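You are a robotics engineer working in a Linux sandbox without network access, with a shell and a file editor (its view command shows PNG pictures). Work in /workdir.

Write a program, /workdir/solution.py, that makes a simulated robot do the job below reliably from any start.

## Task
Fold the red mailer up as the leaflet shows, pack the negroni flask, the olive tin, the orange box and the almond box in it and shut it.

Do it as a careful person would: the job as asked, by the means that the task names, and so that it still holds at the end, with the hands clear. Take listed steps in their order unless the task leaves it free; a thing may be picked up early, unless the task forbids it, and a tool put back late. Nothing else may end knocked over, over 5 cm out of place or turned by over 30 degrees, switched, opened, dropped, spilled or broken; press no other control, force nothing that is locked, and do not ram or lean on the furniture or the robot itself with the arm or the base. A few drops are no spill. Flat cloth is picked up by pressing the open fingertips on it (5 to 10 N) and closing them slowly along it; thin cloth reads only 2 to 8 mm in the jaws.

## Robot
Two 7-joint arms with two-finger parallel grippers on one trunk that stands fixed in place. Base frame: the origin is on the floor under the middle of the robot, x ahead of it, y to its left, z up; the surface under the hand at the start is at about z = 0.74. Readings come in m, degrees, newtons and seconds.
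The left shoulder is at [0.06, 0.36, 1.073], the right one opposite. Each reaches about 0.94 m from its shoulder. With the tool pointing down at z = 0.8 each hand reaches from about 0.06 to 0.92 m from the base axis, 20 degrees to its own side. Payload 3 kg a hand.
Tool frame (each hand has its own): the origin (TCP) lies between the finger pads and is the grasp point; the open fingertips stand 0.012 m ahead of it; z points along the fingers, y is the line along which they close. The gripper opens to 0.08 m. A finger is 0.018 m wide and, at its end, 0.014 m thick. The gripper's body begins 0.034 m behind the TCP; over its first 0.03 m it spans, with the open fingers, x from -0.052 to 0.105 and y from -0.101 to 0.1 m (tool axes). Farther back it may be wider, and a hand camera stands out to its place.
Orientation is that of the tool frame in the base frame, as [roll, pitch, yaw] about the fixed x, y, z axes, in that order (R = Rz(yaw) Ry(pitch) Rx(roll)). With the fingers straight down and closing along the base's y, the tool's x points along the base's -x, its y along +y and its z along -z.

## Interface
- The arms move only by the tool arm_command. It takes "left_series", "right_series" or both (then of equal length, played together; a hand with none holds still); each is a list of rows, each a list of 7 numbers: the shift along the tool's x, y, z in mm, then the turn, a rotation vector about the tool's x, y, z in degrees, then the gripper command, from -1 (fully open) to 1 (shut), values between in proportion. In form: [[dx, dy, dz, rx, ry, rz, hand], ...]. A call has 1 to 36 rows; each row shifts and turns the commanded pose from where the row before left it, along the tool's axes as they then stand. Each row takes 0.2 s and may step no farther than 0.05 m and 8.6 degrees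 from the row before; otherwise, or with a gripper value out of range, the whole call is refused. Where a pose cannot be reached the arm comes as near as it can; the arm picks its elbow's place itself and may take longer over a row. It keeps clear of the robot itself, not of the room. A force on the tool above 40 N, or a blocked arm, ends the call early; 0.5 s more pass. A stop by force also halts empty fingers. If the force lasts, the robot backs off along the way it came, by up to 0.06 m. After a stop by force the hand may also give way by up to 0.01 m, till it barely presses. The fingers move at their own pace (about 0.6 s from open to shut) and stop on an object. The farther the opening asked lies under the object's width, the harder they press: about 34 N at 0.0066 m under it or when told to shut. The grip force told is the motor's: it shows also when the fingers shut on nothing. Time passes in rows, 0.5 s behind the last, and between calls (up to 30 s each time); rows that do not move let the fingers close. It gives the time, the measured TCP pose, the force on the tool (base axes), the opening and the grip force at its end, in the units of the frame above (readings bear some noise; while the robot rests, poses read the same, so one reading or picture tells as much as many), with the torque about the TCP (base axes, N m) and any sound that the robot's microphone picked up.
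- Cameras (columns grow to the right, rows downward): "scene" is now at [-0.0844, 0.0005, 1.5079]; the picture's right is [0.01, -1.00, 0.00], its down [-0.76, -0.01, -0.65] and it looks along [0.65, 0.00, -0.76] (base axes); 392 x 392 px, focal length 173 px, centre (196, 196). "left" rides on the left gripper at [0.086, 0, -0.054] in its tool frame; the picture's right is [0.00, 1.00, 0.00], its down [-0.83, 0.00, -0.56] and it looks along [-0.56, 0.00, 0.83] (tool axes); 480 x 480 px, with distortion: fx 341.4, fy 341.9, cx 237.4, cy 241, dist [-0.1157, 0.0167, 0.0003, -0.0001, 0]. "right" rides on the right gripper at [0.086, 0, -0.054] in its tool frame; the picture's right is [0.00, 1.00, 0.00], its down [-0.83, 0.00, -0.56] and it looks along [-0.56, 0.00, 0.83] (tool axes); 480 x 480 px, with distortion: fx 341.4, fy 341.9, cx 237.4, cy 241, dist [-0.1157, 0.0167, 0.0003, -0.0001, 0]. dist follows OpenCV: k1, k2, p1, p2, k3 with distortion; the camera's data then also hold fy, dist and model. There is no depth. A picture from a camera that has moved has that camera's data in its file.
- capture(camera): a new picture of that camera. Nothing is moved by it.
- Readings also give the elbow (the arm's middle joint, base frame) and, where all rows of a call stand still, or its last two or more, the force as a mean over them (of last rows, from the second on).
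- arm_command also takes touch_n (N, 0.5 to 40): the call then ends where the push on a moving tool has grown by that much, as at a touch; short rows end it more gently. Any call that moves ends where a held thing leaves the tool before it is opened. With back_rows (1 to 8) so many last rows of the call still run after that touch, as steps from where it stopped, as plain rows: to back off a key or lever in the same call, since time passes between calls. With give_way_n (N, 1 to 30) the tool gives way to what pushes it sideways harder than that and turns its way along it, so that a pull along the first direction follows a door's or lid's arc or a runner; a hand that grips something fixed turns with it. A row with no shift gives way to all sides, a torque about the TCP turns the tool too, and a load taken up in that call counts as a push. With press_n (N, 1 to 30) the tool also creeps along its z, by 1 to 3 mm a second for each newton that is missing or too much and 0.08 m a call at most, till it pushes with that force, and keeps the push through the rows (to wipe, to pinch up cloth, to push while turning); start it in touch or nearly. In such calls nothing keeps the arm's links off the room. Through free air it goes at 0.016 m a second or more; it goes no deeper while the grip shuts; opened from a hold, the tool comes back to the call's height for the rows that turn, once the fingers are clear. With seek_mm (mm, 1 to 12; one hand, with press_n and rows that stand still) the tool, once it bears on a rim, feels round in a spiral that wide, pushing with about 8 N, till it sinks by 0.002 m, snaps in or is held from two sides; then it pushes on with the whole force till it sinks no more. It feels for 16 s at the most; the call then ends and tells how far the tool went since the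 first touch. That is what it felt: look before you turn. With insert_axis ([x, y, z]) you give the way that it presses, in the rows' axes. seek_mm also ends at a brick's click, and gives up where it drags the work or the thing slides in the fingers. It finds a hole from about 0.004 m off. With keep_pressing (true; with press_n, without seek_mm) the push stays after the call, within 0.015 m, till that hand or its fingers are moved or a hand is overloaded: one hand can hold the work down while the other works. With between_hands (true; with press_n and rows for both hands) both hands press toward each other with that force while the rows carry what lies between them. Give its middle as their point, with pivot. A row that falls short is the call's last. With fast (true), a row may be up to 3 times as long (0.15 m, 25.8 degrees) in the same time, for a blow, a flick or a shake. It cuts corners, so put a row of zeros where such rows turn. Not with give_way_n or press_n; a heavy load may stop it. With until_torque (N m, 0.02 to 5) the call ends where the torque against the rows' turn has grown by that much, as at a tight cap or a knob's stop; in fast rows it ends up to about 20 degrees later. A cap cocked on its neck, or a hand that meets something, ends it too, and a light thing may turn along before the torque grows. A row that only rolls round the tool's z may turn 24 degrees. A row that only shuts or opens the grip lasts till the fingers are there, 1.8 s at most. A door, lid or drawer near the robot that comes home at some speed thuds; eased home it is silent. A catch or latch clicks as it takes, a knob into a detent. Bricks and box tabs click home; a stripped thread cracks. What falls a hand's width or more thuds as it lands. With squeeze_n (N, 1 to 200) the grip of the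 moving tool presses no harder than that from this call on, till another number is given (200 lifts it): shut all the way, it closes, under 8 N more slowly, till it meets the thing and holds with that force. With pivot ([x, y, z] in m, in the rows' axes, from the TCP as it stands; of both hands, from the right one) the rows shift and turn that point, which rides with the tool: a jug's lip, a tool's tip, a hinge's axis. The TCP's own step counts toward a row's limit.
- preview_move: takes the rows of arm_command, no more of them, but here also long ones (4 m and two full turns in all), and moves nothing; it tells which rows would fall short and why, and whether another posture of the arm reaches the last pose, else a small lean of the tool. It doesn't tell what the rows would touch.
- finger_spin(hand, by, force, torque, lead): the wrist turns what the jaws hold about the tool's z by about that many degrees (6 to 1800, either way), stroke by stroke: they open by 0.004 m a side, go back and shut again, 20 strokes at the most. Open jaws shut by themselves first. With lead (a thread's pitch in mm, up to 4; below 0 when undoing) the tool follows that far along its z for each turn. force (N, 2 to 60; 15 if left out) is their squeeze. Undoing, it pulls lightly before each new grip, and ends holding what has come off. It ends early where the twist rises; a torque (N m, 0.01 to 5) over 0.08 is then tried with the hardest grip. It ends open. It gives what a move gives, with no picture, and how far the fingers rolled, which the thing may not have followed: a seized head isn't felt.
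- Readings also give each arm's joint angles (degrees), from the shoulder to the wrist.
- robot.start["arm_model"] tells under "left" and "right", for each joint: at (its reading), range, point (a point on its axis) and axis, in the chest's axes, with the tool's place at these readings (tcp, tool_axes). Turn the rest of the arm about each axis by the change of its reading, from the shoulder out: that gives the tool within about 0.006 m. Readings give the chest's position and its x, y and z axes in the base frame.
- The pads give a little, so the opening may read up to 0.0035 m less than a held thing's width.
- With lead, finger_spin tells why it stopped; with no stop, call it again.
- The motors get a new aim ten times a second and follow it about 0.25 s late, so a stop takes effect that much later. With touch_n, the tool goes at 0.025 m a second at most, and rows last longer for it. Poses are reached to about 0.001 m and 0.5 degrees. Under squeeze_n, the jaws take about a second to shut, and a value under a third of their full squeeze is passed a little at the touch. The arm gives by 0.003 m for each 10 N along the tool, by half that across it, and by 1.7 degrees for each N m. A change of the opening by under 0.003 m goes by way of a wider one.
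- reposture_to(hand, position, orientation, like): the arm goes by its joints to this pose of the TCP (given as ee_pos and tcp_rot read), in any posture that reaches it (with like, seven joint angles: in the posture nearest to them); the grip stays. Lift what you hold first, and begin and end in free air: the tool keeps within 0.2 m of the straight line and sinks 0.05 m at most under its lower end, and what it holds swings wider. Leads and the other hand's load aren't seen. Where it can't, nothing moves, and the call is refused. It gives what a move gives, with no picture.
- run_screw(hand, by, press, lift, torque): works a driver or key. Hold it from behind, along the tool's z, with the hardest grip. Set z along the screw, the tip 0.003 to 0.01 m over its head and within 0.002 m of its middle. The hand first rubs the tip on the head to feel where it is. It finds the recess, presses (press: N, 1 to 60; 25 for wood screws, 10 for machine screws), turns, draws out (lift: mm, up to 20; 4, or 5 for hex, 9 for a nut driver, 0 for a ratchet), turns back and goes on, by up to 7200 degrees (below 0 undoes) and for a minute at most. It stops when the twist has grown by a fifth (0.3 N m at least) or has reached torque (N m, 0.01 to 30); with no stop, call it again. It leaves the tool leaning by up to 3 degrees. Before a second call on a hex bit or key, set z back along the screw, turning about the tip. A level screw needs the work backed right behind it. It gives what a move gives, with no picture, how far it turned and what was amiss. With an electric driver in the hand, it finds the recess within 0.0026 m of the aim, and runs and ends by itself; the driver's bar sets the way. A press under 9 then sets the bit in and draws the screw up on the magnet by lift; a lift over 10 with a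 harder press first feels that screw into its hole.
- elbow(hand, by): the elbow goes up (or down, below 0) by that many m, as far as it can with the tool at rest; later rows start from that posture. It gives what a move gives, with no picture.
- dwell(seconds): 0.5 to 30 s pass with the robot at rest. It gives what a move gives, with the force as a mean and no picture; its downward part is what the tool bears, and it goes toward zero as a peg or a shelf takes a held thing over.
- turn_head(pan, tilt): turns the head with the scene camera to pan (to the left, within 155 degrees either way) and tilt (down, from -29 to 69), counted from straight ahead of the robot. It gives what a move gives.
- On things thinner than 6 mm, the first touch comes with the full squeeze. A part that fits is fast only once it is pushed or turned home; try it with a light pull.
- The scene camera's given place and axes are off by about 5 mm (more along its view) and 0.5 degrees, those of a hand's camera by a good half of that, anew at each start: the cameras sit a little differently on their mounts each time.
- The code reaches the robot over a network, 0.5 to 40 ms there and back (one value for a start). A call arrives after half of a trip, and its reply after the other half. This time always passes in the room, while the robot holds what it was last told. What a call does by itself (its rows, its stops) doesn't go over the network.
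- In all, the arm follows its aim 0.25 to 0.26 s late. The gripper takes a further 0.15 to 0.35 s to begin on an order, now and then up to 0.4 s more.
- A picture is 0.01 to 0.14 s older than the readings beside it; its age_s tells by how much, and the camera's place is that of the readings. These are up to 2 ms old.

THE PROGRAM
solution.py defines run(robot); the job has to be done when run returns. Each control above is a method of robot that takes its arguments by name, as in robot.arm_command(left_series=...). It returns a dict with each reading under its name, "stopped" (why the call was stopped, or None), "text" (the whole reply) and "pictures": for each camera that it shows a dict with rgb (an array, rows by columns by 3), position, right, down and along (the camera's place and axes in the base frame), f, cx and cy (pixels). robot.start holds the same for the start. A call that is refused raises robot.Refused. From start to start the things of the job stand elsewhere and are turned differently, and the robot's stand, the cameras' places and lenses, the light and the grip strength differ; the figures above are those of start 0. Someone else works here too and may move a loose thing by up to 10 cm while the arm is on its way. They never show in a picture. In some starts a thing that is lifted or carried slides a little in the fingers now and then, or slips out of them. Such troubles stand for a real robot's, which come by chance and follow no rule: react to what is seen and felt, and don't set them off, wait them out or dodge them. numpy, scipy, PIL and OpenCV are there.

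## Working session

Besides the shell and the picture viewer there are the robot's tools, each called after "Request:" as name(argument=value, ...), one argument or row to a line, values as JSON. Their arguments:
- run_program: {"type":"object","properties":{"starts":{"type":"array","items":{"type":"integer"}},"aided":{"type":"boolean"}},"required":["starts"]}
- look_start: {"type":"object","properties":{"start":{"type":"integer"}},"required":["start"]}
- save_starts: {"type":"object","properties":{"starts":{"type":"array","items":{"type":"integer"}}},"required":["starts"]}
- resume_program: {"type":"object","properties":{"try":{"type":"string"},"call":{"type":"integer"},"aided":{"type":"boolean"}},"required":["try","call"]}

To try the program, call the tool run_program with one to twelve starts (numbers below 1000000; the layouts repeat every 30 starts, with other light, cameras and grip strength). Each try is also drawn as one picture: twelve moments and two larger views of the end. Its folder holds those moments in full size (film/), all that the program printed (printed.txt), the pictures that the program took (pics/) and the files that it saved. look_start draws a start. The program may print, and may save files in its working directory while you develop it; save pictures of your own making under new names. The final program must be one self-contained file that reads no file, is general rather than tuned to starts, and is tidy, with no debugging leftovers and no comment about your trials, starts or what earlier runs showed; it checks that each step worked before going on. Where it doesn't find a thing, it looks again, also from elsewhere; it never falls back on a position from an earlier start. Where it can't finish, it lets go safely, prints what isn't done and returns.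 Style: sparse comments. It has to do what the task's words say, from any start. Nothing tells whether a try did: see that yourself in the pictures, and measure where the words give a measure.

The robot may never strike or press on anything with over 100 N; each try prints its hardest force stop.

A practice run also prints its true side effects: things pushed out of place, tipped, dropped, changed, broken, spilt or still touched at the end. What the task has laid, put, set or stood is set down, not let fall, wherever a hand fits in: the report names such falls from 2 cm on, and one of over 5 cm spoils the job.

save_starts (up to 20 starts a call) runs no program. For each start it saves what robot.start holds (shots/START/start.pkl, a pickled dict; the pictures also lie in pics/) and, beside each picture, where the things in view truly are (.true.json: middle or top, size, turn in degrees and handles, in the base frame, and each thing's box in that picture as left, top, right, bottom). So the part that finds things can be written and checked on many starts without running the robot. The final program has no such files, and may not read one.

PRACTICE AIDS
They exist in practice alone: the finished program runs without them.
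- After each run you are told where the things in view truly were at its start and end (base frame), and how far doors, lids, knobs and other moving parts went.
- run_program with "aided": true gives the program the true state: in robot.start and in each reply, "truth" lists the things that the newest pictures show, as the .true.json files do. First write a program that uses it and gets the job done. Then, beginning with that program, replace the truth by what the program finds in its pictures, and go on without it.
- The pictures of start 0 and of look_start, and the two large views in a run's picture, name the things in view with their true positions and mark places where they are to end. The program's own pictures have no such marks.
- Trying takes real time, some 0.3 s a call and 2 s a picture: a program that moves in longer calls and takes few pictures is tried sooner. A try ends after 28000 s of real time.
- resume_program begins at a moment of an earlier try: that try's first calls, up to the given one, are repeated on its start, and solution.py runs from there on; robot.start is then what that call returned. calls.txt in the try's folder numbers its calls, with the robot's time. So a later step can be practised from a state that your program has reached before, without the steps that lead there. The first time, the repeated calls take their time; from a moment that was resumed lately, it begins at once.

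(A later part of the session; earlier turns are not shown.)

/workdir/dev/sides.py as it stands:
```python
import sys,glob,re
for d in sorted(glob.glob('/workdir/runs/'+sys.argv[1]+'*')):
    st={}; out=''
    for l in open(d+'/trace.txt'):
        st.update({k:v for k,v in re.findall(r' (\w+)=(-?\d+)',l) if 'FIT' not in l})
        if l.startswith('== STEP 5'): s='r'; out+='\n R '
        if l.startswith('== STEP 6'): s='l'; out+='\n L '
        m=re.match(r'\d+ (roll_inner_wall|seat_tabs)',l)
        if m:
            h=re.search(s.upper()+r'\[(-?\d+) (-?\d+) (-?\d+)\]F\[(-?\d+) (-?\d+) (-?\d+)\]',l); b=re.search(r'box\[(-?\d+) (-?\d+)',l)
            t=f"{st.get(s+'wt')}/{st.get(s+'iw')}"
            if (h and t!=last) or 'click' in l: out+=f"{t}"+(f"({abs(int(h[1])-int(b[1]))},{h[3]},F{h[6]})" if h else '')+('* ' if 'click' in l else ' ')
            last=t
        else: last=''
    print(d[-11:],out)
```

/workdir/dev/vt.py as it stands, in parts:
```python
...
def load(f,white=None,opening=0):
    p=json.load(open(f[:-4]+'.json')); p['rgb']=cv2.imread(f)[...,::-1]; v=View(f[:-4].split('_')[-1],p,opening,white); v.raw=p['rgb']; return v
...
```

Request:
run_program(
  starts=[26,1,2,4,7,22],
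  aided=true,
)

```text
start 26: the program ran to its end; ended at 343 s after 199 calls; force stops 0; side effects: parcel right inner is still touched; parcel right roll is still touched; picture: runs/083_start26/film.png
truly, at the start (base frame, m): red mailer middle [0.697, -0.198, 0.741], turned 81.0 degrees; negroni flask middle [0.844, 0.192, 0.749], turned -172.0 degrees; red mailer inside top [0.693, -0.197, 0.743], turned 81.0 degrees; olive tin middle [0.609, 0.154, 0.749], turned -106.0 degrees; orange box middle [0.611, -0.526, 0.749], turned 22.0 degrees; almond box middle [0.534, -0.394, 0.75], turned -119.0 degrees; red mailer right inner wall middle [0.727, -0.007, 0.741], turned to 0.0 degrees (shut 90.0, open 0.0); red mailer right wall top middle [0.722, -0.039, 0.741], turned to 0.0 degrees (shut 90.0, open 0.0); red mailer right back ear middle [0.63, -0.065, 0.741], turned to 0.0 degrees (shut 90.0, open 0.0); red mailer right outer wall middle [0.717, -0.071, 0.741], turned to -0.0 degrees (shut 90.0, open 0.0); red mailer left lid wing middle [0.505, -0.277, 0.741], turned to 0.0 degrees (shut 90.0, open 0.0); red mailer right lid wing middle [0.539, -0.063, 0.741], turned to 0.0 degrees (shut 90.0, open 0.0); red mailer right front ear middle [0.802, -0.092, 0.741], turned to -0.0 degrees (shut 90.0, open 0.0); red mailer left back ear middle [0.592, -0.304, 0.741], turned to 0.0 degrees (shut 90.0, open 0.0); red mailer tuck flap middle [0.441, -0.157, 0.741], turned to -0.0 degrees (shut 90.0, open 0.0); red mailer lid middle [0.523, -0.17, 0.741], turned to -0.0 degrees (shut 90.0, open 0.0)
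truly, at the end (base frame, m): red mailer middle [0.6, -0.016, 0.741], turned -90.0 degrees; negroni flask middle [0.544, 0.455, 0.749], turned -180.0 degrees; red mailer inside top [0.604, -0.016, 0.743], turned -90.0 degrees; olive tin middle [0.673, 0.454, 0.749], turned 0.0 degrees; orange box middle [0.611, -0.526, 0.749], turned 22.0 degrees; red mailer right inner wall middle [0.599, -0.097, 0.777], turned to 88.5 degrees (shut 90.0, open 0.0); red mailer right outer wall middle [0.599, -0.115, 0.771], turned to 88.4 degrees (shut 90.0, open 0.0); red mailer right front ear middle [0.563, -0.111, 0.773], turned to 89.2 degrees (shut 90.0, open 0.0); red mailer right wall top middle [0.599, -0.113, 0.802], turned to 66.5 degrees (shut 90.0, open 0.0); red mailer right back ear middle [0.633, -0.111, 0.77], turned to 89.4 degrees (shut 90.0, open 0.0); red mailer front wall middle [0.537, -0.016, 0.77], turned to 82.2 degrees (shut 90.0, open 0.0); red mailer back wall middle [0.659, -0.016, 0.771], turned to 89.0 degrees (shut 90.0, open 0.0); red mailer right lid wing middle [0.659, -0.125, 0.859], turned to 0.1 degrees (shut 90.0, open 0.0); red mailer left lid wing middle [0.66, 0.093, 0.859], turned to 0.8 degrees (shut 90.0, open 0.0); red mailer lid middle [0.66, -0.016, 0.858], turned to 0.9 degrees (shut 90.0, open 0.0); red mailer left back ear middle [0.664, 0.105, 0.77], turned to -9.6 degrees (shut 90.0, open 0.0)
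truly, parts that move: red mailer right inner wall turns from 90 (shut) to 0 (open) degrees: 0 at the start, -0.4 to 112.3 on the way, 88.5 at the end; red mailer right wall top turns from 90 (shut) to 0 (open) degrees: 0 at the start, -0.6 to 70.3 on the way, 66.5 at the end; red mailer right back ear turns from 90 (shut) to 0 (open) degrees: 0 at the start, -31.6 to 140.8 on the way, 89.4 at the end; red mailer right outer wall turns from 90 (shut) to 0 (open) degrees: -0 at the start, -2 to 90.6 on the way, 88.4 at the end; red mailer left lid wing turns from 90 (shut) to 0 (open) degrees: 0 at the start, -9.7 to 8 on the way, 0.8 at the end; red mailer right lid wing turns from 90 (shut) to 0 (open) degrees: 0 at the start, 0 to 0.1 on the way, 0.1 at the end; red mailer right front ear turns from 90 (shut) to 0 (open) degrees: -0 at the start, -26.3 to 150.9 on the way, 89.2 at the end; red mailer left back ear turns from 90 (shut) to 0 (open) degrees: 0 at the start, -31.6 to 0.2 on the way, -9.6 at the end
FAILED fold the right side the right hand fell short of its aim

start 1: the program ran to its end; ended at 631 s after 364 calls; force stops 1, the hardest at 40 N; side effects: none; picture: runs/083_start1/film.png
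truly, at the start (base frame, m): red mailer middle [0.524, 0.119, 0.741], turned -124.0 degrees; negroni flask middle [0.482, 0.385, 0.749], turned 120.0 degrees; red mailer inside top [0.527, 0.117, 0.743], turned -124.0 degrees; olive tin middle [0.627, 0.371, 0.749], turned 56.0 degrees; orange box middle [0.628, -0.357, 0.749], turned -168.0 degrees; almond box middle [0.502, -0.233, 0.75], turned 27.0 degrees; red mailer left front ear middle [0.518, 0.268, 0.741], turned to -0.0 degrees (shut 90.0, open 0.0); red mailer left wall top middle [0.613, 0.253, 0.741], turned to 0.0 degrees (shut 90.0, open 0.0); red mailer left inner wall middle [0.631, 0.28, 0.741], turned to 0.0 degrees (shut 90.0, open 0.0); red mailer left outer wall middle [0.595, 0.226, 0.741], turned to -0.0 degrees (shut 90.0, open 0.0); red mailer right lid wing middle [0.61, -0.069, 0.741], turned to 0.0 degrees (shut 90.0, open 0.0); red mailer front wall middle [0.45, 0.168, 0.741], turned to 0.0 degrees (shut 90.0, open 0.0); red mailer left back ear middle [0.663, 0.171, 0.741], turned to 0.0 degrees (shut 90.0, open 0.0); red mailer right back ear middle [0.529, -0.03, 0.741], turned to 0.0 degrees (shut 90.0, open 0.0); red mailer tuck flap middle [0.739, -0.025, 0.741], turned to -0.0 degrees (shut 90.0, open 0.0); red mailer lid middle [0.669, 0.022, 0.741], turned to -0.0 degrees (shut 90.0, open 0.0)
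truly, at the end (base frame, m): red mailer left wall top middle [0.601, 0.091, 0.801], turned to 81.1 degrees (shut 90.0, open 0.0); red mailer right wall top middle [0.587, -0.099, 0.801], turned to 79.9 degrees (shut 90.0, open 0.0); red mailer left front ear middle [0.567, 0.094, 0.771], turned to 89.5 degrees (shut 90.0, open 0.0); red mailer right front ear middle [0.553, -0.096, 0.771], turned to 89.5 degrees (shut 90.0, open 0.0); red mailer left lid wing middle [0.601, 0.082, 0.776], turned to 93.0 degrees (shut 90.0, open 0.0); red mailer right lid wing middle [0.589, -0.09, 0.776], turned to 92.7 degrees (shut 90.0, open 0.0); red mailer left outer wall middle [0.601, 0.095, 0.771], turned to 89.6 degrees (shut 90.0, open 0.0); red mailer left inner wall middle [0.6, 0.087, 0.773], turned to 98.1 degrees (shut 90.0, open 0.0); red mailer right outer wall middle [0.587, -0.102, 0.771], turned to 89.6 degrees (shut 90.0, open 0.0); red mailer right inner wall middle [0.587, -0.095, 0.773], turned to 99.3 degrees (shut 90.0, open 0.0); red mailer lid middle [0.595, -0.004, 0.798], turned to 91.8 degrees (shut 90.0, open 0.0); red mailer front wall middle [0.534, 0.001, 0.771], turned to 87.4 degrees (shut 90.0, open 0.0); red mailer tuck flap middle [0.538, 0.0, 0.77], turned to 87.7 degrees (shut 90.0, open 0.0); red mailer back wall middle [0.653, -0.008, 0.771], turned to 90.5 degrees (shut 90.0, open 0.0); leaflet middle [0.894, -0.004, 0.873], turned -95.0 degrees
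truly, parts that move: red mailer left front ear turns from 90 (shut) to 0 (open) degrees: -0 at the start, -27.9 to 145.6 on the way, 89.5 at the end; red mailer left wall top turns from 90 (shut) to 0 (open) degrees: 0 at the start, -1.3 to 98.8 on the way, 81.1 at the end; red mailer left inner wall turns from 90 (shut) to 0 (open) degrees: 0 at the start, -1.4 to 107.3 on the way, 98.1 at the end; red mailer left outer wall turns from 90 (shut) to 0 (open) degrees: -0 at the start, -1.1 to 90.4 on the way, 89.6 at the end; red mailer right lid wing turns from 90 (shut) to 0 (open) degrees: 0 at the start, -0.3 to 172 on the way, 92.7 at the end; red mailer front wall turns from 90 (shut) to 0 (open) degrees: 0 at the start, 0 to 146.9 on the way, 87.4 at the end; red mailer left back ear turns from 90 (shut) to 0 (open) degrees: 0 at the start, -27.9 to 154.8 on the way, 89.5 at the end; red mailer right back ear turns from 90 (shut) to 0 (open) degrees: 0 at the start, -27.9 to 143.1 on the way, 89.5 at the end
Sliding was cut short: stopped in row 8 (left hand): the force on the tool passed its limit at 40 N (the readings are from after the stop); the commanded pose is now the measured one

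start 2: the program ran to its end; ended at 685 s after 384 calls; force stops 0; side effects: none; picture: runs/083_start2/film.png
truly, at the start (base frame, m): red mailer middle [0.454, -0.107, 0.741], turned -91.0 degrees; negroni flask middle [0.493, 0.258, 0.749], turned -28.0 degrees; red mailer inside top [0.458, -0.107, 0.743], turned -91.0 degrees; olive tin middle [0.633, 0.197, 0.749], turned 147.0 degrees; orange box middle [0.477, -0.439, 0.749], turned -60.0 degrees; almond box middle [0.674, -0.435, 0.75], turned 10.0 degrees; red mailer left wall top middle [0.458, 0.054, 0.741], turned to 0.0 degrees (shut 90.0, open 0.0); red mailer left back ear middle [0.544, 0.012, 0.741], turned to 0.0 degrees (shut 90.0, open 0.0); red mailer left inner wall middle [0.459, 0.086, 0.741], turned to 0.0 degrees (shut 90.0, open 0.0); red mailer left outer wall middle [0.457, 0.021, 0.741], turned to -0.0 degrees (shut 90.0, open 0.0); red mailer right back ear middle [0.539, -0.23, 0.741], turned to 0.0 degrees (shut 90.0, open 0.0); red mailer right wall top middle [0.451, -0.268, 0.741], turned to 0.0 degrees (shut 90.0, open 0.0); red mailer right inner wall middle [0.45, -0.3, 0.741], turned to 0.0 degrees (shut 90.0, open 0.0); red mailer right outer wall middle [0.451, -0.235, 0.741], turned to -0.0 degrees (shut 90.0, open 0.0); red mailer left lid wing middle [0.633, -0.002, 0.741], turned to 0.0 degrees (shut 90.0, open 0.0); red mailer left front ear middle [0.37, 0.016, 0.741], turned to -0.0 degrees (shut 90.0, open 0.0)
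truly, at the end (base frame, m): red mailer right wall top middle [0.588, -0.094, 0.801], turned to 86.9 degrees (shut 90.0, open 0.0); red mailer left wall top middle [0.592, 0.097, 0.801], turned to 89.3 degrees (shut 90.0, open 0.0); red mailer right lid wing middle [0.589, -0.084, 0.776], turned to 93.2 degrees (shut 90.0, open 0.0); red mailer left lid wing middle [0.593, 0.087, 0.776], turned to 93.2 degrees (shut 90.0, open 0.0); red mailer right outer wall middle [0.588, -0.097, 0.771], turned to 89.5 degrees (shut 90.0, open 0.0); red mailer right inner wall middle [0.588, -0.09, 0.772], turned to 92.4 degrees (shut 90.0, open 0.0); red mailer left outer wall middle [0.592, 0.1, 0.771], turned to 89.5 degrees (shut 90.0, open 0.0); red mailer left inner wall middle [0.592, 0.093, 0.772], turned to 90.0 degrees (shut 90.0, open 0.0); red mailer lid middle [0.591, 0.002, 0.798], turned to 91.8 degrees (shut 90.0, open 0.0); red mailer front wall middle [0.531, 0.003, 0.771], turned to 89.2 degrees (shut 90.0, open 0.0); red mailer tuck flap middle [0.534, 0.003, 0.77], turned to 87.7 degrees (shut 90.0, open 0.0); red mailer back wall middle [0.649, 0.0, 0.771], turned to 90.5 degrees (shut 90.0, open 0.0); leaflet middle [0.906, -0.024, 0.873], turned -88.0 degrees
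truly, parts that move: red mailer left wall top turns from 90 (shut) to 0 (open) degrees: 0 at the start, -1.4 to 98.2 on the way, 89.3 at the end; red mailer left back ear turns from 90 (shut) to 0 (open) degrees: 0 at the start, -30.7 to 146.7 on the way, 89.5 at the end; red mailer left inner wall turns from 90 (shut) to 0 (open) degrees: 0 at the start, -1.4 to 107 on the way, 90 at the end; red mailer left outer wall turns from 90 (shut) to 0 (open) degrees: -0 at the start, -1.6 to 90.4 on the way, 89.5 at the end; red mailer right back ear turns from 90 (shut) to 0 (open) degrees: 0 at the start, -30.7 to 140.9 on the way, 89.5 at the end; red mailer right wall top turns from 90 (shut) to 0 (open) degrees: 0 at the start, -1.1 to 87.5 on the way, 86.9 at the end; red mailer right inner wall turns from 90 (shut) to 0 (open) degrees: 0 at the start, -0.8 to 110.8 on the way, 92.4 at the end; red mailer right outer wall turns from 90 (shut) to 0 (open) degrees: -0 at the start, -2 to 90.6 on the way, 89.5 at the end

start 4: the program ran to its end; ended at 327 s after 191 calls; force stops 0; side effects: parcel right side is still touched; parcel right inner is still touched; parcel right roll is still touched; picture: runs/083_start4/film.png
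truly, at the start (base frame, m): red mailer middle [0.663, 0.06, 0.741], turned 74.0 degrees; negroni flask middle [0.754, 0.317, 0.749], turned 24.0 degrees; red mailer inside top [0.659, 0.061, 0.743], turned 74.0 degrees; olive tin middle [0.753, 0.45, 0.749], turned -129.0 degrees; orange box middle [0.559, -0.325, 0.749], turned 124.0 degrees; almond box middle [0.688, -0.201, 0.75], turned -81.0 degrees; red mailer right lid wing middle [0.523, 0.213, 0.741], turned to 0.0 degrees (shut 90.0, open 0.0); red mailer right back ear middle [0.612, 0.2, 0.741], turned to 0.0 degrees (shut 90.0, open 0.0); red mailer right inner wall middle [0.716, 0.246, 0.741], turned to 0.0 degrees (shut 90.0, open 0.0); red mailer right wall top middle [0.707, 0.215, 0.741], turned to 0.0 degrees (shut 90.0, open 0.0); red mailer right outer wall middle [0.698, 0.183, 0.741], turned to -0.0 degrees (shut 90.0, open 0.0); red mailer left inner wall middle [0.61, -0.126, 0.741], turned to 0.0 degrees (shut 90.0, open 0.0); red mailer left wall top middle [0.619, -0.095, 0.741], turned to 0.0 degrees (shut 90.0, open 0.0); red mailer lid middle [0.494, 0.108, 0.741], turned to -0.0 degrees (shut 90.0, open 0.0); red mailer left back ear middle [0.546, -0.033, 0.741], turned to 0.0 degrees (shut 90.0, open 0.0); red mailer back wall middle [0.578, 0.084, 0.741], turned to -0.0 degrees (shut 90.0, open 0.0)
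truly, at the end (base frame, m): red mailer middle [0.598, -0.018, 0.741], turned -89.0 degrees; negroni flask middle [0.542, 0.447, 0.749], turned 0.0 degrees; red mailer inside top [0.602, -0.018, 0.743], turned -89.0 degrees; olive tin middle [0.753, 0.45, 0.749], turned -129.0 degrees; orange box middle [0.543, -0.455, 0.749], turned 180.0 degrees; almond box middle [0.663, -0.455, 0.75], turned -180.0 degrees; red mailer right inner wall middle [0.599, -0.098, 0.778], turned to 87.7 degrees (shut 90.0, open 0.0); red mailer right outer wall middle [0.599, -0.117, 0.771], turned to 88.1 degrees (shut 90.0, open 0.0); red mailer right front ear middle [0.562, -0.114, 0.773], turned to 89.2 degrees (shut 90.0, open 0.0); red mailer right wall top middle [0.599, -0.115, 0.802], turned to 65.3 degrees (shut 90.0, open 0.0); red mailer front wall middle [0.535, -0.019, 0.77], turned to 82.6 degrees (shut 90.0, open 0.0); red mailer back wall middle [0.657, -0.018, 0.771], turned to 89.4 degrees (shut 90.0, open 0.0); red mailer right lid wing middle [0.658, -0.126, 0.859], turned to 0.2 degrees (shut 90.0, open 0.0); red mailer left lid wing middle [0.656, 0.091, 0.859], turned to 0.8 degrees (shut 90.0, open 0.0); red mailer lid middle [0.657, -0.018, 0.858], turned to 0.9 degrees (shut 90.0, open 0.0); red mailer left back ear middle [0.66, 0.103, 0.77], turned to -9.4 degrees (shut 90.0, open 0.0)
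truly, parts that move: red mailer right lid wing turns from 90 (shut) to 0 (open) degrees: 0 at the start, 0 to 0.2 on the way, 0.2 at the end; red mailer right back ear turns from 90 (shut) to 0 (open) degrees: 0 at the start, -32.5 to 141.6 on the way, 89.5 at the end; red mailer right inner wall turns from 90 (shut) to 0 (open) degrees: 0 at the start, -0.8 to 112.4 on the way, 87.7 at the end; red mailer right wall top turns from 90 (shut) to 0 (open) degrees: 0 at the start, -1 to 70.9 on the way, 65.3 at the end; red mailer right outer wall turns from 90 (shut) to 0 (open) degrees: -0 at the start, -1.9 to 90.5 on the way, 88.1 at the end; red mailer left inner wall turns from 90 (shut) to 0 (open) degrees: 0 at the start, 0 to 1 on the way, 0.6 at the end; red mailer left wall top turns from 90 (shut) to 0 (open) degrees: 0 at the start, -0.1 to 2.2 on the way, 0.9 at the end; red mailer lid turns from 90 (shut) to 0 (open) degrees: -0 at the start, -0 to 12.6 on the way, 0.9 at the end
FAILED fold the right side the right hand fell short of its aim

start 7: the program ran to its end; ended at 674 s after 384 calls; force stops 0; side effects: none; picture: runs/083_start7/film.png
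truly, at the start (base frame, m): red mailer middle [0.668, -0.166, 0.741], turned -3.0 degrees; negroni flask middle [0.498, 0.148, 0.749], turned 34.0 degrees; red mailer inside top [0.668, -0.162, 0.743], turned -3.0 degrees; olive tin middle [0.628, 0.185, 0.749], turned 133.0 degrees; orange box middle [0.712, -0.486, 0.749], turned 122.0 degrees; almond box middle [0.626, -0.362, 0.75], turned 29.0 degrees; red mailer left front ear middle [0.543, -0.247, 0.741], turned to -0.0 degrees (shut 90.0, open 0.0); red mailer tuck flap middle [0.681, 0.093, 0.741], turned to -0.0 degrees (shut 90.0, open 0.0); red mailer left inner wall middle [0.475, -0.156, 0.741], turned to 0.0 degrees (shut 90.0, open 0.0); red mailer left wall top middle [0.507, -0.158, 0.741], turned to 0.0 degrees (shut 90.0, open 0.0); red mailer left outer wall middle [0.54, -0.159, 0.741], turned to -0.0 degrees (shut 90.0, open 0.0); red mailer lid middle [0.677, 0.01, 0.741], turned to -0.0 degrees (shut 90.0, open 0.0); red mailer front wall middle [0.664, -0.254, 0.741], turned to 0.0 degrees (shut 90.0, open 0.0); red mailer left lid wing middle [0.568, 0.016, 0.741], turned to 0.0 degrees (shut 90.0, open 0.0); red mailer right lid wing middle [0.786, 0.005, 0.741], turned to 0.0 degrees (shut 90.0, open 0.0); red mailer left back ear middle [0.552, -0.073, 0.741], turned to 0.0 degrees (shut 90.0, open 0.0)
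truly, at the end (base frame, m): red mailer left wall top middle [0.602, 0.086, 0.801], turned to 80.5 degrees (shut 90.0, open 0.0); red mailer right wall top middle [0.597, -0.105, 0.801], turned to 84.1 degrees (shut 90.0, open 0.0); red mailer left lid wing middle [0.602, 0.076, 0.776], turned to 92.7 degrees (shut 90.0, open 0.0); red mailer right lid wing middle [0.597, -0.095, 0.776], turned to 93.5 degrees (shut 90.0, open 0.0); red mailer left outer wall middle [0.602, 0.089, 0.771], turned to 89.6 degrees (shut 90.0, open 0.0); red mailer left inner wall middle [0.602, 0.082, 0.773], turned to 98.7 degrees (shut 90.0, open 0.0); red mailer right outer wall middle [0.597, -0.108, 0.771], turned to 89.6 degrees (shut 90.0, open 0.0); red mailer right inner wall middle [0.597, -0.101, 0.772], turned to 95.2 degrees (shut 90.0, open 0.0); red mailer lid middle [0.6, -0.01, 0.798], turned to 91.1 degrees (shut 90.0, open 0.0); red mailer front wall middle [0.54, -0.008, 0.771], turned to 89.1 degrees (shut 90.0, open 0.0); red mailer tuck flap middle [0.543, -0.008, 0.77], turned to 88.5 degrees (shut 90.0, open 0.0); red mailer back wall middle [0.658, -0.011, 0.771], turned to 91.2 degrees (shut 90.0, open 0.0)
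truly, parts that move: red mailer left front ear turns from 90 (shut) to 0 (open) degrees: -0 at the start, -26.2 to 148 on the way, 89.5 at the end; red mailer tuck flap turns from 90 (shut) to 0 (open) degrees: -0 at the start, -0 to 115.9 on the way, 88.5 at the end; red mailer left inner wall turns from 90 (shut) to 0 (open) degrees: 0 at the start, -1.5 to 108.7 on the way, 98.7 at the end; red mailer left wall top turns from 90 (shut) to 0 (open) degrees: 0 at the start, -1.5 to 98.4 on the way, 80.5 at the end; red mailer left outer wall turns from 90 (shut) to 0 (open) degrees: -0 at the start, -1.9 to 90.4 on the way, 89.6 at the end; red mailer lid turns from 90 (shut) to 0 (open) degrees: -0 at the start, -3.2 to 91.1 on the way, 91.1 at the end; red mailer front wall turns from 90 (shut) to 0 (open) degrees: 0 at the start, 0 to 145.9 on the way, 89.1 at the end; red mailer left lid wing turns from 90 (shut) to 0 (open) degrees: 0 at the start, -0.2 to 172 on the way, 92.7 at the end

start 22: the program ran to its end; ended at 357 s after 224 calls; force stops 0; side effects: parcel right inner is still touched; parcel right roll is still touched; picture: runs/083_start22/film.png
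truly, at the start (base frame, m): red mailer middle [0.557, -0.022, 0.741], turned -168.0 degrees; negroni flask middle [0.416, 0.326, 0.749], turned 128.0 degrees; red mailer inside top [0.558, -0.026, 0.743], turned -168.0 degrees; olive tin middle [0.64, 0.281, 0.749], turned -6.0 degrees; orange box middle [0.397, -0.212, 0.749], turned 54.0 degrees; almond box middle [0.386, -0.331, 0.75], turned 0.0 degrees; red mailer lid middle [0.594, -0.194, 0.741], turned to -0.0 degrees (shut 90.0, open 0.0); red mailer tuck flap middle [0.612, -0.275, 0.741], turned to -0.0 degrees (shut 90.0, open 0.0); red mailer left lid wing middle [0.7, -0.172, 0.741], turned to 0.0 degrees (shut 90.0, open 0.0); red mailer back wall middle [0.576, -0.109, 0.741], turned to -0.0 degrees (shut 90.0, open 0.0); red mailer right lid wing middle [0.488, -0.218, 0.741], turned to 0.0 degrees (shut 90.0, open 0.0); red mailer left back ear middle [0.694, -0.082, 0.741], turned to 0.0 degrees (shut 90.0, open 0.0); red mailer right back ear middle [0.457, -0.133, 0.741], turned to 0.0 degrees (shut 90.0, open 0.0); red mailer front wall middle [0.538, 0.064, 0.741], turned to 0.0 degrees (shut 90.0, open 0.0); red mailer right front ear middle [0.42, 0.037, 0.741], turned to -0.0 degrees (shut 90.0, open 0.0); red mailer left outer wall middle [0.682, 0.005, 0.741], turned to -0.0 degrees (shut 90.0, open 0.0)
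truly, at the end (base frame, m): red mailer middle [0.601, -0.013, 0.741], turned -90.0 degrees; negroni flask middle [0.54, 0.455, 0.749], turned -180.0 degrees; red mailer inside top [0.605, -0.013, 0.743], turned -90.0 degrees; olive tin middle [0.411, 0.455, 0.749], turned -1.0 degrees; orange box middle [0.426, -0.455, 0.749], turned 0.0 degrees; almond box middle [0.543, -0.454, 0.75], turned 0.0 degrees; red mailer right inner wall middle [0.602, -0.094, 0.777], turned to 86.1 degrees (shut 90.0, open 0.0); red mailer right outer wall middle [0.602, -0.112, 0.771], turned to 88.3 degrees (shut 90.0, open 0.0); red mailer right front ear middle [0.565, -0.109, 0.773], turned to 89.2 degrees (shut 90.0, open 0.0); red mailer right wall top middle [0.602, -0.11, 0.802], turned to 70.3 degrees (shut 90.0, open 0.0); red mailer front wall middle [0.539, -0.014, 0.771], turned to 82.8 degrees (shut 90.0, open 0.0); red mailer back wall middle [0.661, -0.013, 0.771], turned to 89.3 degrees (shut 90.0, open 0.0); red mailer right lid wing middle [0.662, -0.121, 0.859], turned to 0.1 degrees (shut 90.0, open 0.0); red mailer left lid wing middle [0.66, 0.096, 0.859], turned to 0.5 degrees (shut 90.0, open 0.0); red mailer lid middle [0.661, -0.013, 0.858], turned to 0.6 degrees (shut 90.0, open 0.0); red mailer left back ear middle [0.664, 0.108, 0.77], turned to -9.4 degrees (shut 90.0, open 0.0)
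truly, parts that move: red mailer lid turns from 90 (shut) to 0 (open) degrees: -0 at the start, -1.4 to 12.5 on the way, 0.6 at the end; red mailer tuck flap turns from 90 (shut) to 0 (open) degrees: -0 at the start, -0 to 3.8 on the way, 0.7 at the end; red mailer left lid wing turns from 90 (shut) to 0 (open) degrees: 0 at the start, -6.2 to 9.1 on the way, 0.5 at the end; red mailer back wall turns from 90 (shut) to 0 (open) degrees: -0 at the start, -0.2 to 150.2 on the way, 89.3 at the end; red mailer right lid wing turns from 90 (shut) to 0 (open) degrees: 0 at the start, 0 to 0.2 on the way, 0.1 at the end; red mailer left back ear turns from 90 (shut) to 0 (open) degrees: 0 at the start, -31.8 to 0.2 on the way, -9.4 at the end; red mailer right back ear turns from 90 (shut) to 0 (open) degrees: 0 at the start, -31.8 to 139.3 on the way, 89.5 at the end; red mailer front wall turns from 90 (shut) to 0 (open) degrees: 0 at the start, 0 to 147.1 on the way, 82.8 at the end
FAILED fold the right side the right hand fell short of its aim
```

```bash
cd /workdir; python3 dev/sides.py 083 | cut -c1-260; dev/tr 083_start22 | sed -n '/STEP 5/,$p' | grep -E 'FIT|roll_inner|seat|FAILED' | cut -c1-170; grep -h 'FIT.*front' runs/083*/trace.txt | awk 'NR%1==0' | cut -c1-90 | head -20; grep -h -B3 'slide.*STOP' runs/083_start1/trace.txt | cut -c1-140
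```

```text
/083_start1 
 R 63/13(93,68,F9) 60/29(97,66,F4) 46/63(81,49,F4) 73/87(90,25,F2) 68/112(96,24,F2) 80/99(95,17,F24)* 
 L 74/10(94,65,F4) 81/10(94,64,F2) 96/10(79,47,F2) 99/60(89,25,F3) 73/107(95,26,F10) 81/100(95,25,F7)* 
/083_start2 
 R 66/14(92,67,F9) 66/24(97,65,F3) 55/53(80,49,F4) 75/85(89,25,F2) 69/111(95,23,F5) 79/100(95,17,F24) 88/92(94,16,F25)* 
 L 78/9(94,64,F4) 82/9(94,63,F2) 95/13(79,47,F3) 98/62(89,24,F4) 81/85(90,24,F8) 73/107(94,20,F0) 90/90(95,16,F29)* 
083_start22 
 R 66/12(92,67,F6) 66/24(95,66,F3) 55/52(79,50,F2) 82/78(89,26,F1) 69/111(95,24,F6) 77/92(91,17,F27) 69/111(95,21,F0) 69/104(93,18,F33) 
083_start26 
 R 67/16(92,66,F8) 67/22(94,65,F4) 60/47(79,49,F4) 67/92(88,24,F1) 67/112(95,24,F2) 70/106(93,18,F25) 70/111(95,22,F0) 70/107(94,18,F32) 
/083_start4 
 R 67/12(92,67,F8) 67/23(94,66,F3) 55/52(78,49,F3) 70/89(88,25,F1) 70/111(95,24,F4) 68/111(94,23,F0) 71/104(93,18,F34) 
/083_start7 
 R 67/15(92,67,F6) 67/19(93,66,F2) 62/44(79,49,F3) 76/84(89,26,F0) 68/112(95,25,F5) 77/103(96,17,F23) 85/95(94,16,F22)* 
 L 73/9(91,66,F5) 80/9(92,64,F2) 94/9(77,48,F2) 97/60(89,26,F3) 71/109(95,25,F7) 80/100(95,24,F5)* 
 FIT 183 q=0.83 err[-0.5 -1.8]+0.2 {'back': 80} 
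201 roll_inner_wall:1145 L[-64 -61 27]F[1 -1 7]w3 R[91 -9 67]F[2 1 6]w0 box[-1 -1 0]+0t0 rbe=101 riw=12 row=90 rwt=66 
202 roll_inner_wall:1146 L[-65 -60 27]F[-2 0 6]w3 R[92 -4 66]F[2 0 3]w54 box[-3 1 0]+1t0 rfe=92 riw=24 
203 roll_inner_wall:1147 L[-65 -60 27]F[-1 1 5]w3 R[77 -5 50]F[0 -1 2]w50 box[-2 1 0]+1t0 rbe=98 riw=52 rwt=55 
204 roll_inner_wall:1150 L[-64 -61 27]F[1 2 -1]w3 R[77 -5 49]F[0 -1 3]w50 box[-2 0 1]+1t0 
205 roll_inner_wall:1151 L[-64 -61 28]F[-1 1 0]w40 box[-2 0 0]+2t0 fw=84 
206 roll_inner_wall:1153 L[-122 136 124]F[-1 0 -1]w0 box[-2 0 0]+2t0 rbe=92 rfe=89 rwt=59 
207 roll_inner_wall:1155 L[-122 73 129]F[1 0 0]w0 box[-2 0 0]+2t0 bw=91 row=88 
208 roll_inner_wall:1156 R[89 -5 26]F[-1 0 1]w24 box[0 1 0]+1t0 riw=78 rwt=82 
209 seat_tabs:1170 R[94 -4 24]F[0 1 6]w9 box[-1 4 1]+0t1 llw=3 riw=111 rwt=69 
210 seat_tabs:1170 R[94 -4 24]F[0 1 6]w9 box[-1 4 1]+0t0 
211 seat_tabs:1170 R[94 -4 18]F[5 -8 30]w9 box[-1 3 1]+0t0 
212 seat_tabs:1170 R[94 -3 17]F[4 -6 27]w18 box[3 3 0]+0t0 riw=92 rwt=77 
213 seat_tabs:1173 R[95 -5 21]F[0 1 0]w9 box[0 3 2]+0t0 riw=111 rwt=69 
214 seat_tabs:1170 R[95 -5 22]F[0 0 -1]w9 box[0 3 2]+0t0 
215 seat_tabs:1170 R[95 -5 22]F[0 0 0]w9 box[0 3 2]+0t0 
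216 seat_tabs:1170 R[94 -3 18]F[6 -9 32]w9 box[0 3 1]+0t0 
217 seat_tabs:1170 R[94 -2 18]F[6 -7 33]w14 box[1 4 0]+0t0 riw=104 
== FAILED the right hand fell short of its aim
 FIT 112 q=0.84 err[-0.8 -0.4]+0.1 {'front': 84} 
 FIT 150 q=0.84 err[-1.4 0.2]+0.3 {'front': 83, 'back': 83} 
 FIT 199 q=0.67 err[0.7 -3.3]-1.3 {'front': 85, 'back': 94} 
 FIT 243 q=0.76 err[-0.1 -2.2]+0.6 {'front': 97, 'back': 90} 
 FIT 126 q=0.66 err[-0.7 0.3]+0.3 {'front': 75} 
 FIT 162 q=0.75 err[-0.3 0.5]+0.0 {'front': 83, 'back': 84} 
 FIT 211 q=0.73 err[1.4 -0.3]-0.3 {'front': 94, 'back': 93} 
 FIT 261 q=0.90 err[1.1 0.4]-0.1 {'front': 98, 'back': 90} 
 FIT 132 q=0.83 err[-1. -1.5]-0.1 {'front': 83} 
 FIT 171 q=0.86 err[-1.1 -0.5]-0.2 {'front': 81, 'back': 84} 
 FIT 108 q=0.92 err[-0.7 -0.5]+0.4 {'front': 84} 
 FIT 146 q=0.80 err[-0.4 0.5]+0.5 {'front': 81, 'back': 85} 
 FIT 100 q=0.88 err[-0.2 -0.3]+0.3 {'front': 83} 
 FIT 138 q=0.80 err[-0.8 -0.3]-0.6 {'front': 81, 'back': 85} 
 FIT 131 q=0.89 err[0.8 -1.1]+0.4 {'front': 84} 
 FIT 169 q=0.82 err[0.4 -0.8]+0.1 {'front': 82, 'back': 86} 
 FIT 218 q=0.69 err[0.6 -4.4]-1.3 {'front': 84, 'back': 94} 
 FIT 262 q=0.94 err[-0.2 -1.5]-0.1 {'front': 99, 'back': 91} 
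66 slide:919 L[479 198 15]F[0 0 1]w0 R[687 58 15]F[0 -1 1]w0 box[524 119 0]-124t0 
67 slide:920 L[478 200 5]F[2 0 6]w0 R[688 58 5]F[-2 -1 6]w0 box[524 119 0]-124t0 
68 slide:922 L[438 88 5]F[0 4 9]w0 R[649 -55 5]F[2 2 7]w0 box[493 15 1]-124t0 
69 slide:924 L[467 104 6]F[1 -1 4]w4 R[638 -85 6]F[1 0 1]w0 box[503 18 1]-134t0 STOP stopped in row 8 (left hand): the force on the tool pas
```

```bash
cd /workdir; for r in 083_start1:68 081_start0:61 081_start17:42; do d=${r%:*}; n=${r#*:}; awk -v n=$n '$1>=n-1&&$1<=n+2' runs/$d/joints.txt; echo; done; grep -h 'slide' runs/08[13]*/trace.txt | grep -o 'L\[[^]]*\]F\[[^]]*\]w[0-9]* R\[[^]]*\]F\[[^]]*\]w[0-9]*' | awk -F'[][]' '{split($2,a," "); if(a[3]<9) print $5,$9}' | sed 's/ R//' | sort | uniq -c; python3 -c "
import pickle
s=pickle.load(open('shots/0/start.pkl','rb'))
for j in s['arm_model']['left']['joints'] if 'joints' in s['arm_model']['left'] else s['arm_model']['left']: print(j if not isinstance(j,dict) else j['range'])"; sed -n 60,75p runs/083_start1/calls.txt
```

```text
67 93s [  1  27  20 148  25  -1 -41] [  11   66   30   70  -21   48 -108]
68 97s [ 23  28  15 145  29  -2 -27] [  -3   53   31   98  -22   36 -112]
69 99s [ 15  28  16 142  20   4 -40] [  -4   48   28  107  -19   28 -100]
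70 100s [ 15  22  17 144  20   8 -38] [  -6   44   30  108  -17   30 -100]

60 86s [ 21  50   7  90   7  46 -92] [ 14  32   5 129  26  21 -74]
61 89s [ 17  38   6 113  10  36 -98] [ 21  29   9 135  29  15 -66]
62 92s [ 21  33   7 126  19  24 -80] [ 16  32   7 128  19  24 -85]
63 93s [ 21  28   6 127  18  28 -79] [ 16  26   7 130  18  28 -84]

41 64s [ 29  47   6 101 -25  23  13] [  -4   64   22   70   -9   50 -125]
42 68s [ 22  36   2 124 -30   9  10] [   6   63   22   72  -11   46 -114]
43 70s [ 13  38   9 121 -31  11  -4] [   5   59   20   80   -9   40 -105]
44 71s [ 11  33  12 123 -29  14  -6] [   4   55   21   82   -8   42 -104]

    106 w0 w0
      1 w12 w0
      1 w4 w0
      1 w5 w0
at
range
point
axis
slides
tcp
tool_axes
60 84.1 s arm_command
61 84.1 s capture
62 84.3 s capture
63 87.3 s arm_command
64 87.3 s capture
65 87.4 s capture
66 90.9 s arm_command
67 92.8 s arm_command
68 97.0 s arm_command
69 99.1 s arm_command
70 100.3 s arm_command
71 102.8 s arm_command
72 102.8 s capture
73 102.9 s capture
74 106.9 s arm_command
75 108.8 s arm_command
```

```bash
cd /workdir && wc -l src/*.py && cat src/a_head.py src/b_shapes.py
```

```text
   64 src/a_head.py
   73 src/b_shapes.py
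  267 src/c_vision.py
  183 src/d_arms.py
  743 src/e_job.py
 1330 total
"""Folds the red mailer, packs the four things in it and shuts it.

Lengths are in mm, angles in degrees, heights count from the table top. A hand's
place is the point midway between its fingertips. A pose on the table is (x, y, yaw).
The mailer's own frame lies in the middle of its base, with Y toward the lid.
"""
import itertools
import re

import cv2
import numpy as np
from scipy.optimize import least_squares
from scipy.spatial.transform import Rotation

TABLE_Z = 740.0
HANDS = ("left", "right")
SIDE = {"left": -1, "right": 1}
ROOM = (0.0, 0.0, 0.0)


class Failed(Exception):
    pass


def sind(a):
    return np.sin(np.radians(a))


def cosd(a):
    return np.cos(np.radians(a))


def wrap(a, half=180):
    return (a + half) % (2 * half) - half


def turning(vector):
    return Rotation.from_rotvec(np.radians(vector)).as_matrix()


def rx(a):
    return turning([a, 0, 0])


def ry(a):
    return turning([0, a, 0])


def rz(a):
    return turning([0, 0, a])


def to_room(pose, points):
    return np.asarray(points, float) @ rz(pose[2]).T + [pose[0], pose[1], 0]


def to_local(pose, points):
    return (np.asarray(points, float) - [pose[0], pose[1], 0]) @ rz(pose[2])


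def arc(start, end, step):
    return np.linspace(start, end, int(abs(end - start) / step) + 2)[1:]


# ---------------------------------------------------------------- shapes

CARD = 3.0
MIDDLE = np.array([0.0, 55.0, 0.0])  # of the flat blank

# length, width, height
THINGS = {
    "negroni flask": (95, 44, 19),
    "olive tin": (70, 46, 19),
    "orange box": (70, 46, 18),
    "almond box": (68, 44, 20),
}


def rectangle(x0, x1, y0, y1):
    return [(x0, y0), (x1, y0), (x1, y1), (x0, y1)]


def mailer_panels():
    """name: (parent, a point of the crease, the way it extends from there, outline)"""
    tuck = [(81.5, 232), (81.5, 263), (79, 273), (71.5, 280.3), (61.5, 283)]
    ear = [(95, 62), (148.6, 62), (148.6, 99), (125, 113.5), (95, 113.5)]
    wing = [(87, 119.5), (100, 123.7), (110, 131.3), (120, 142.7), (128, 154), (135.5, 168),
            (135.5, 207), (87, 224)]
    panels = {
        "base": (None, None, None, rectangle(-98.3, 98.3, -59, 59)),
        "front": ("base", (0, -59), (0, -1), rectangle(-95, 95, -117, -59)),
        "back": ("base", (0, 59), (0, 1), rectangle(-95, 95, 59, 117.7)),
        "lid": ("back", (0, 117.7), (0, 1), rectangle(-87, 87, 117.7, 232)),
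        "tuck": ("lid", (0, 232), (0, 1), tuck + [(-x, y) for x, y in tuck[::-1]]),
    }
    for hand, m in SIDE.items():
        for name, parent, crease, outline in (
            ("front ear", "front", 95, [(x, -y) for x, y in ear]),
            ("back ear", "back", 95, ear),
            ("wing", "lid", 87, wing),
            ("outer", "base", 98.3, rectangle(98.3, 157.5, -59, 59)),
            ("top", hand + " outer", 157.5, rectangle(157.5, 164, -56, 56)),
            ("inner", hand + " top", 164, [(164, -56), (219.5, -52), (219.5, 52), (164, 56)]),
        ):
            panels[f"{hand} {name}"] = (parent, (m * crease, 0), (m, 0),
                                        [(m * x, y) for x, y in outline])
    return panels


PANELS = mailer_panels()


def prism(outline, z0, z1):
    return np.array([(x, y, z) for z in (z0, z1) for x, y in outline], float)


def mailer_solids(pose, folds):
    placed, solids = {None: (rz(pose[2]), np.array([pose[0], pose[1], 0]))}, []
    for name, (parent, crease, way, outline) in PANELS.items():
        R, t = placed[parent]
        if folds.get(name):
            Q = turning(np.array([way[1], -way[0], 0]) * folds[name])
            c = np.array([*crease, CARD / 2])
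            R, t = R @ Q, t + R @ (c - Q @ c)
        placed[name] = R, t
        solids.append(prism(outline, 0, CARD) @ R.T + t)
    return solids


def thing_corners(name):
    length, width, height = THINGS[name]
    if name != "negroni flask":
        return prism(rectangle(-length / 2, length / 2, -width / 2, width / 2), 0, height)
    return np.vstack([prism(rectangle(-length / 2, 27, -width / 2, width / 2), 2, height - 2),
                      prism(rectangle(35, length / 2, -7, 7), 5, height - 5)])
```

```bash
cd /workdir && cat src/d_arms.py
```

```text
# ---------------------------------------------------------------- arms

TIP = 12.0
REACH = 775
DOWN = np.diag([-1.0, 1.0, -1.0])
UP = np.array([0.0, 0.0, 1.0])
OTHER = {"left": "right", "right": "left"}


def shoulder(hand):
    return np.array([60.0, -360.0 * SIDE[hand], 0.0])


def stretch(hand, station):
    """The wrist's distance from the shoulder."""
    place, R, _ = station
    return np.linalg.norm(place - 210 * R[:, 2] - shoulder(hand) - 333 * UP)


def tool(azimuth, lean=0, toward=None):
    """Fingers down and the camera out toward azimuth; the hand then leans that or another way."""
    toward = azimuth if toward is None else toward
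    return rz(toward) @ ry(lean) @ rz(-toward) @ rz(azimuth + 180) @ DOWN


def at(x, y, z, orientation=None, opening=None):
    return np.array([x, y, z], float), orientation, opening


def jaws(opening):
    return None, None, opening


PAUSE = [jaws(None)] * 2


def lean_and_azimuth(hand, R):
    """Splits an orientation so that blending two of them keeps the wrist within its range."""
    axis = np.array([R[1, 2], -R[0, 2], 0])
    sine = np.linalg.norm(axis)
    lean = axis * np.degrees(np.arctan2(sine, -R[2, 2])) / max(sine, 1e-9)
    x = turning(-lean) @ R[:, 0]
    middle = 100 if hand == "left" else 260
    return np.array([*lean[:2], wrap(np.degrees(np.arctan2(x[1], x[0])) - middle) + middle])


def row_between(start, end):
    (p0, R0, _), (p1, R1, opening) = start, end
    shift = R0.T @ (p1 - TIP * R1[:, 2] - p0 + TIP * R0[:, 2])
    turn = np.degrees(Rotation.from_matrix(R0.T @ R1).as_rotvec())
    return [float(v) for v in (*shift, *turn, np.clip(1 - opening / 40, -1, 1))]


def rows_along(start, path):
    return [row_between(a, b) for a, b in zip([start] + path, path)]


class Arms:
    """Moves the hands through stations (place, orientation, opening), given in self.frame."""

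    def __init__(self, robot):
        self.robot, self.state, self.frame = robot, robot.start, ROOM
        self.aims = {hand: (*self.measured(hand), 80) for hand in HANDS}

    def measured(self, hand):
        R = Rotation.from_euler("xyz", self.state[hand + "_tcp_rot"], degrees=True).as_matrix()
        return np.array(self.state[hand + "_ee_pos"]) * 1000 - TABLE_Z * UP + TIP * R[:, 2], R

    def aim(self, hand):
        place, R, _ = self.aims[hand]
        return to_local(self.frame, place), rz(-self.frame[2]) @ R

    def place(self, hand):
        return to_local(self.frame, self.measured(hand)[0])

    def force(self, hand):
        return rz(-self.frame[2]) @ self.state[hand + "_contact_force"]

    def opening(self, hand):
        return self.state[hand + "_grip_width"] * 1000

    def clicked(self):
        return any(line.startswith("heard") and "click" in line
                   for line in self.state["text"].splitlines())

    def renew_aim(self, hand, loaded=True):
        """Takes the aim from the readings, allowing for how far the arm gives under load."""
        place, R = self.measured(hand)
        give = R @ ([0.15, 0.15, 0.3] * (R.T @ self.state[hand + "_contact_force"]))
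        self.aims[hand] = (place - give * loaded, R, self.aims[hand][2])

    def in_room(self, hand, way):
        place, R, opening = self.aims[hand]
        stations = []
        for new_place, new_R, new_opening in way:
            place = place if new_place is None else to_room(self.frame, new_place)
            R = R if new_R is None else rz(self.frame[2]) @ new_R
            opening = opening if new_opening is None else new_opening
            stations.append((place, R, opening))
        return stations

    def path(self, hand, stations, step, turn):
        path, start = [], self.aims[hand]
        for end in stations:
            a, b = lean_and_azimuth(hand, start[1]), lean_and_azimuth(hand, end[1])
            fewest = max(np.linalg.norm(end[0] - start[0]) / step, np.linalg.norm(b - a) / turn)
            for n in itertools.count(max(1, int(np.ceil(fewest - 1e-3)))):
                blend = [(start[0] + (end[0] - start[0]) * t, a + (b - a) * t)
                         for t in np.arange(1, n + 1) / n]
                piece = [(p, turning([c[0], c[1], 0]) @ tool(c[2]), end[2]) for p, c in blend]
                sizes = np.linalg.norm(np.array(rows_along(start, piece))[:, :6].reshape(n, 2, 3), axis=2)
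                if (sizes < [49.5, 8.5]).all():
                    break
            path += piece
            start = end
        return path

    def move(self, left=(), right=(), step=40, turn=8, carrying=False, **options):
        """Returns False where it ends early: at a touch, or when what it carries is lost."""
        ways = {hand: self.in_room(hand, way) for hand, way in zip(HANDS, (left, right)) if len(way)}
        moving = list(ways)
        while ways:
            paths = {hand: self.path(hand, way, step, turn) for hand, way in ways.items()}
            length = max(map(len, paths.values()))
            paths = {hand: path + path[-1:] * (length - len(path)) for hand, path in paths.items()}
            done = min(length, 36)
            series = {hand + "_series": rows_along(self.aims[hand], path[:done])
                      for hand, path in paths.items()}
            self.state = self.robot.arm_command(**series, **options)
            self.aims.update({hand: path[done - 1] for hand, path in paths.items()})
            stopped = self.state["stopped"]
            if stopped:
                touched, lost = "as much as was asked" in stopped, "left the tool" in stopped
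                for hand in paths if touched or lost else HANDS:
                    self.renew_aim(hand)
                if touched or (lost and carrying):
                    return False
                if not lost:
                    raise Failed(stopped)
                done = min(int(re.search(r"\d+", stopped)[0]), length - 1)
            ways = {hand: path[done:] for hand, path in paths.items() if path[done:]}
        for hand in moving:
            if "press_n" in options:
                self.renew_aim(hand)
            elif np.linalg.norm(self.measured(hand)[0] - self.aims[hand][0]) > 15:
                self.renew_aim(hand)
                raise Failed(f"the {hand} hand fell short of its aim")
            elif (np.linalg.norm(self.force(hand)) < 1.6
                  and np.linalg.norm(self.state[hand + "_moment"]) < 0.08):
                self.renew_aim(hand, loaded=False)
        return True

    def go(self, hand, *way, **options):
        return self.move(**{hand: way}, **options)

    def shift(self, hand, x, y, z, **options):
        return self.go(hand, at(*(self.aim(hand)[0] + [x, y, z])), **options)

    def reposture(self, hand, station):
        """Goes there by the joints, into a posture with the elbow up and the wrist straight."""
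        place, R, _ = self.in_room(hand, [station])[0]
        tcp = place - TIP * R[:, 2] + TABLE_Z * UP
        swing = -np.degrees(np.arctan2(*(tcp - shoulder(hand))[1::-1]))
        roll = np.clip(wrap(lean_and_azimuth(hand, R)[2] + swing - 135) - 45, -209, 119)
        self.state = self.robot.reposture_to(
            hand=hand, position=(tcp / 1000).tolist(),
            orientation=Rotation.from_matrix(R).as_euler("xyz", degrees=True).tolist(),
            like=[float(v) for v in (swing, 30, 0, 125, 0, 40, roll)])
        self.renew_aim(hand, loaded=False)
        if self.state["stopped"]:
            raise Failed(self.state["stopped"])

    def bear_down(self, hand, force, most):
        """Lowers the hand, by most mm at the most, till it presses with that force."""
        while most > 0 and self.force(hand)[2] < force - 1:
            sink = np.clip((force - self.force(hand)[2]) / 3.2, 0.5, min(3, max(most, 0.5)))
            self.go(hand, at(*(self.aim(hand)[0] - sink * UP)), jaws(None))
            most -= sink

    def wait(self, seconds):
        self.state = self.robot.dwell(seconds=seconds)
```

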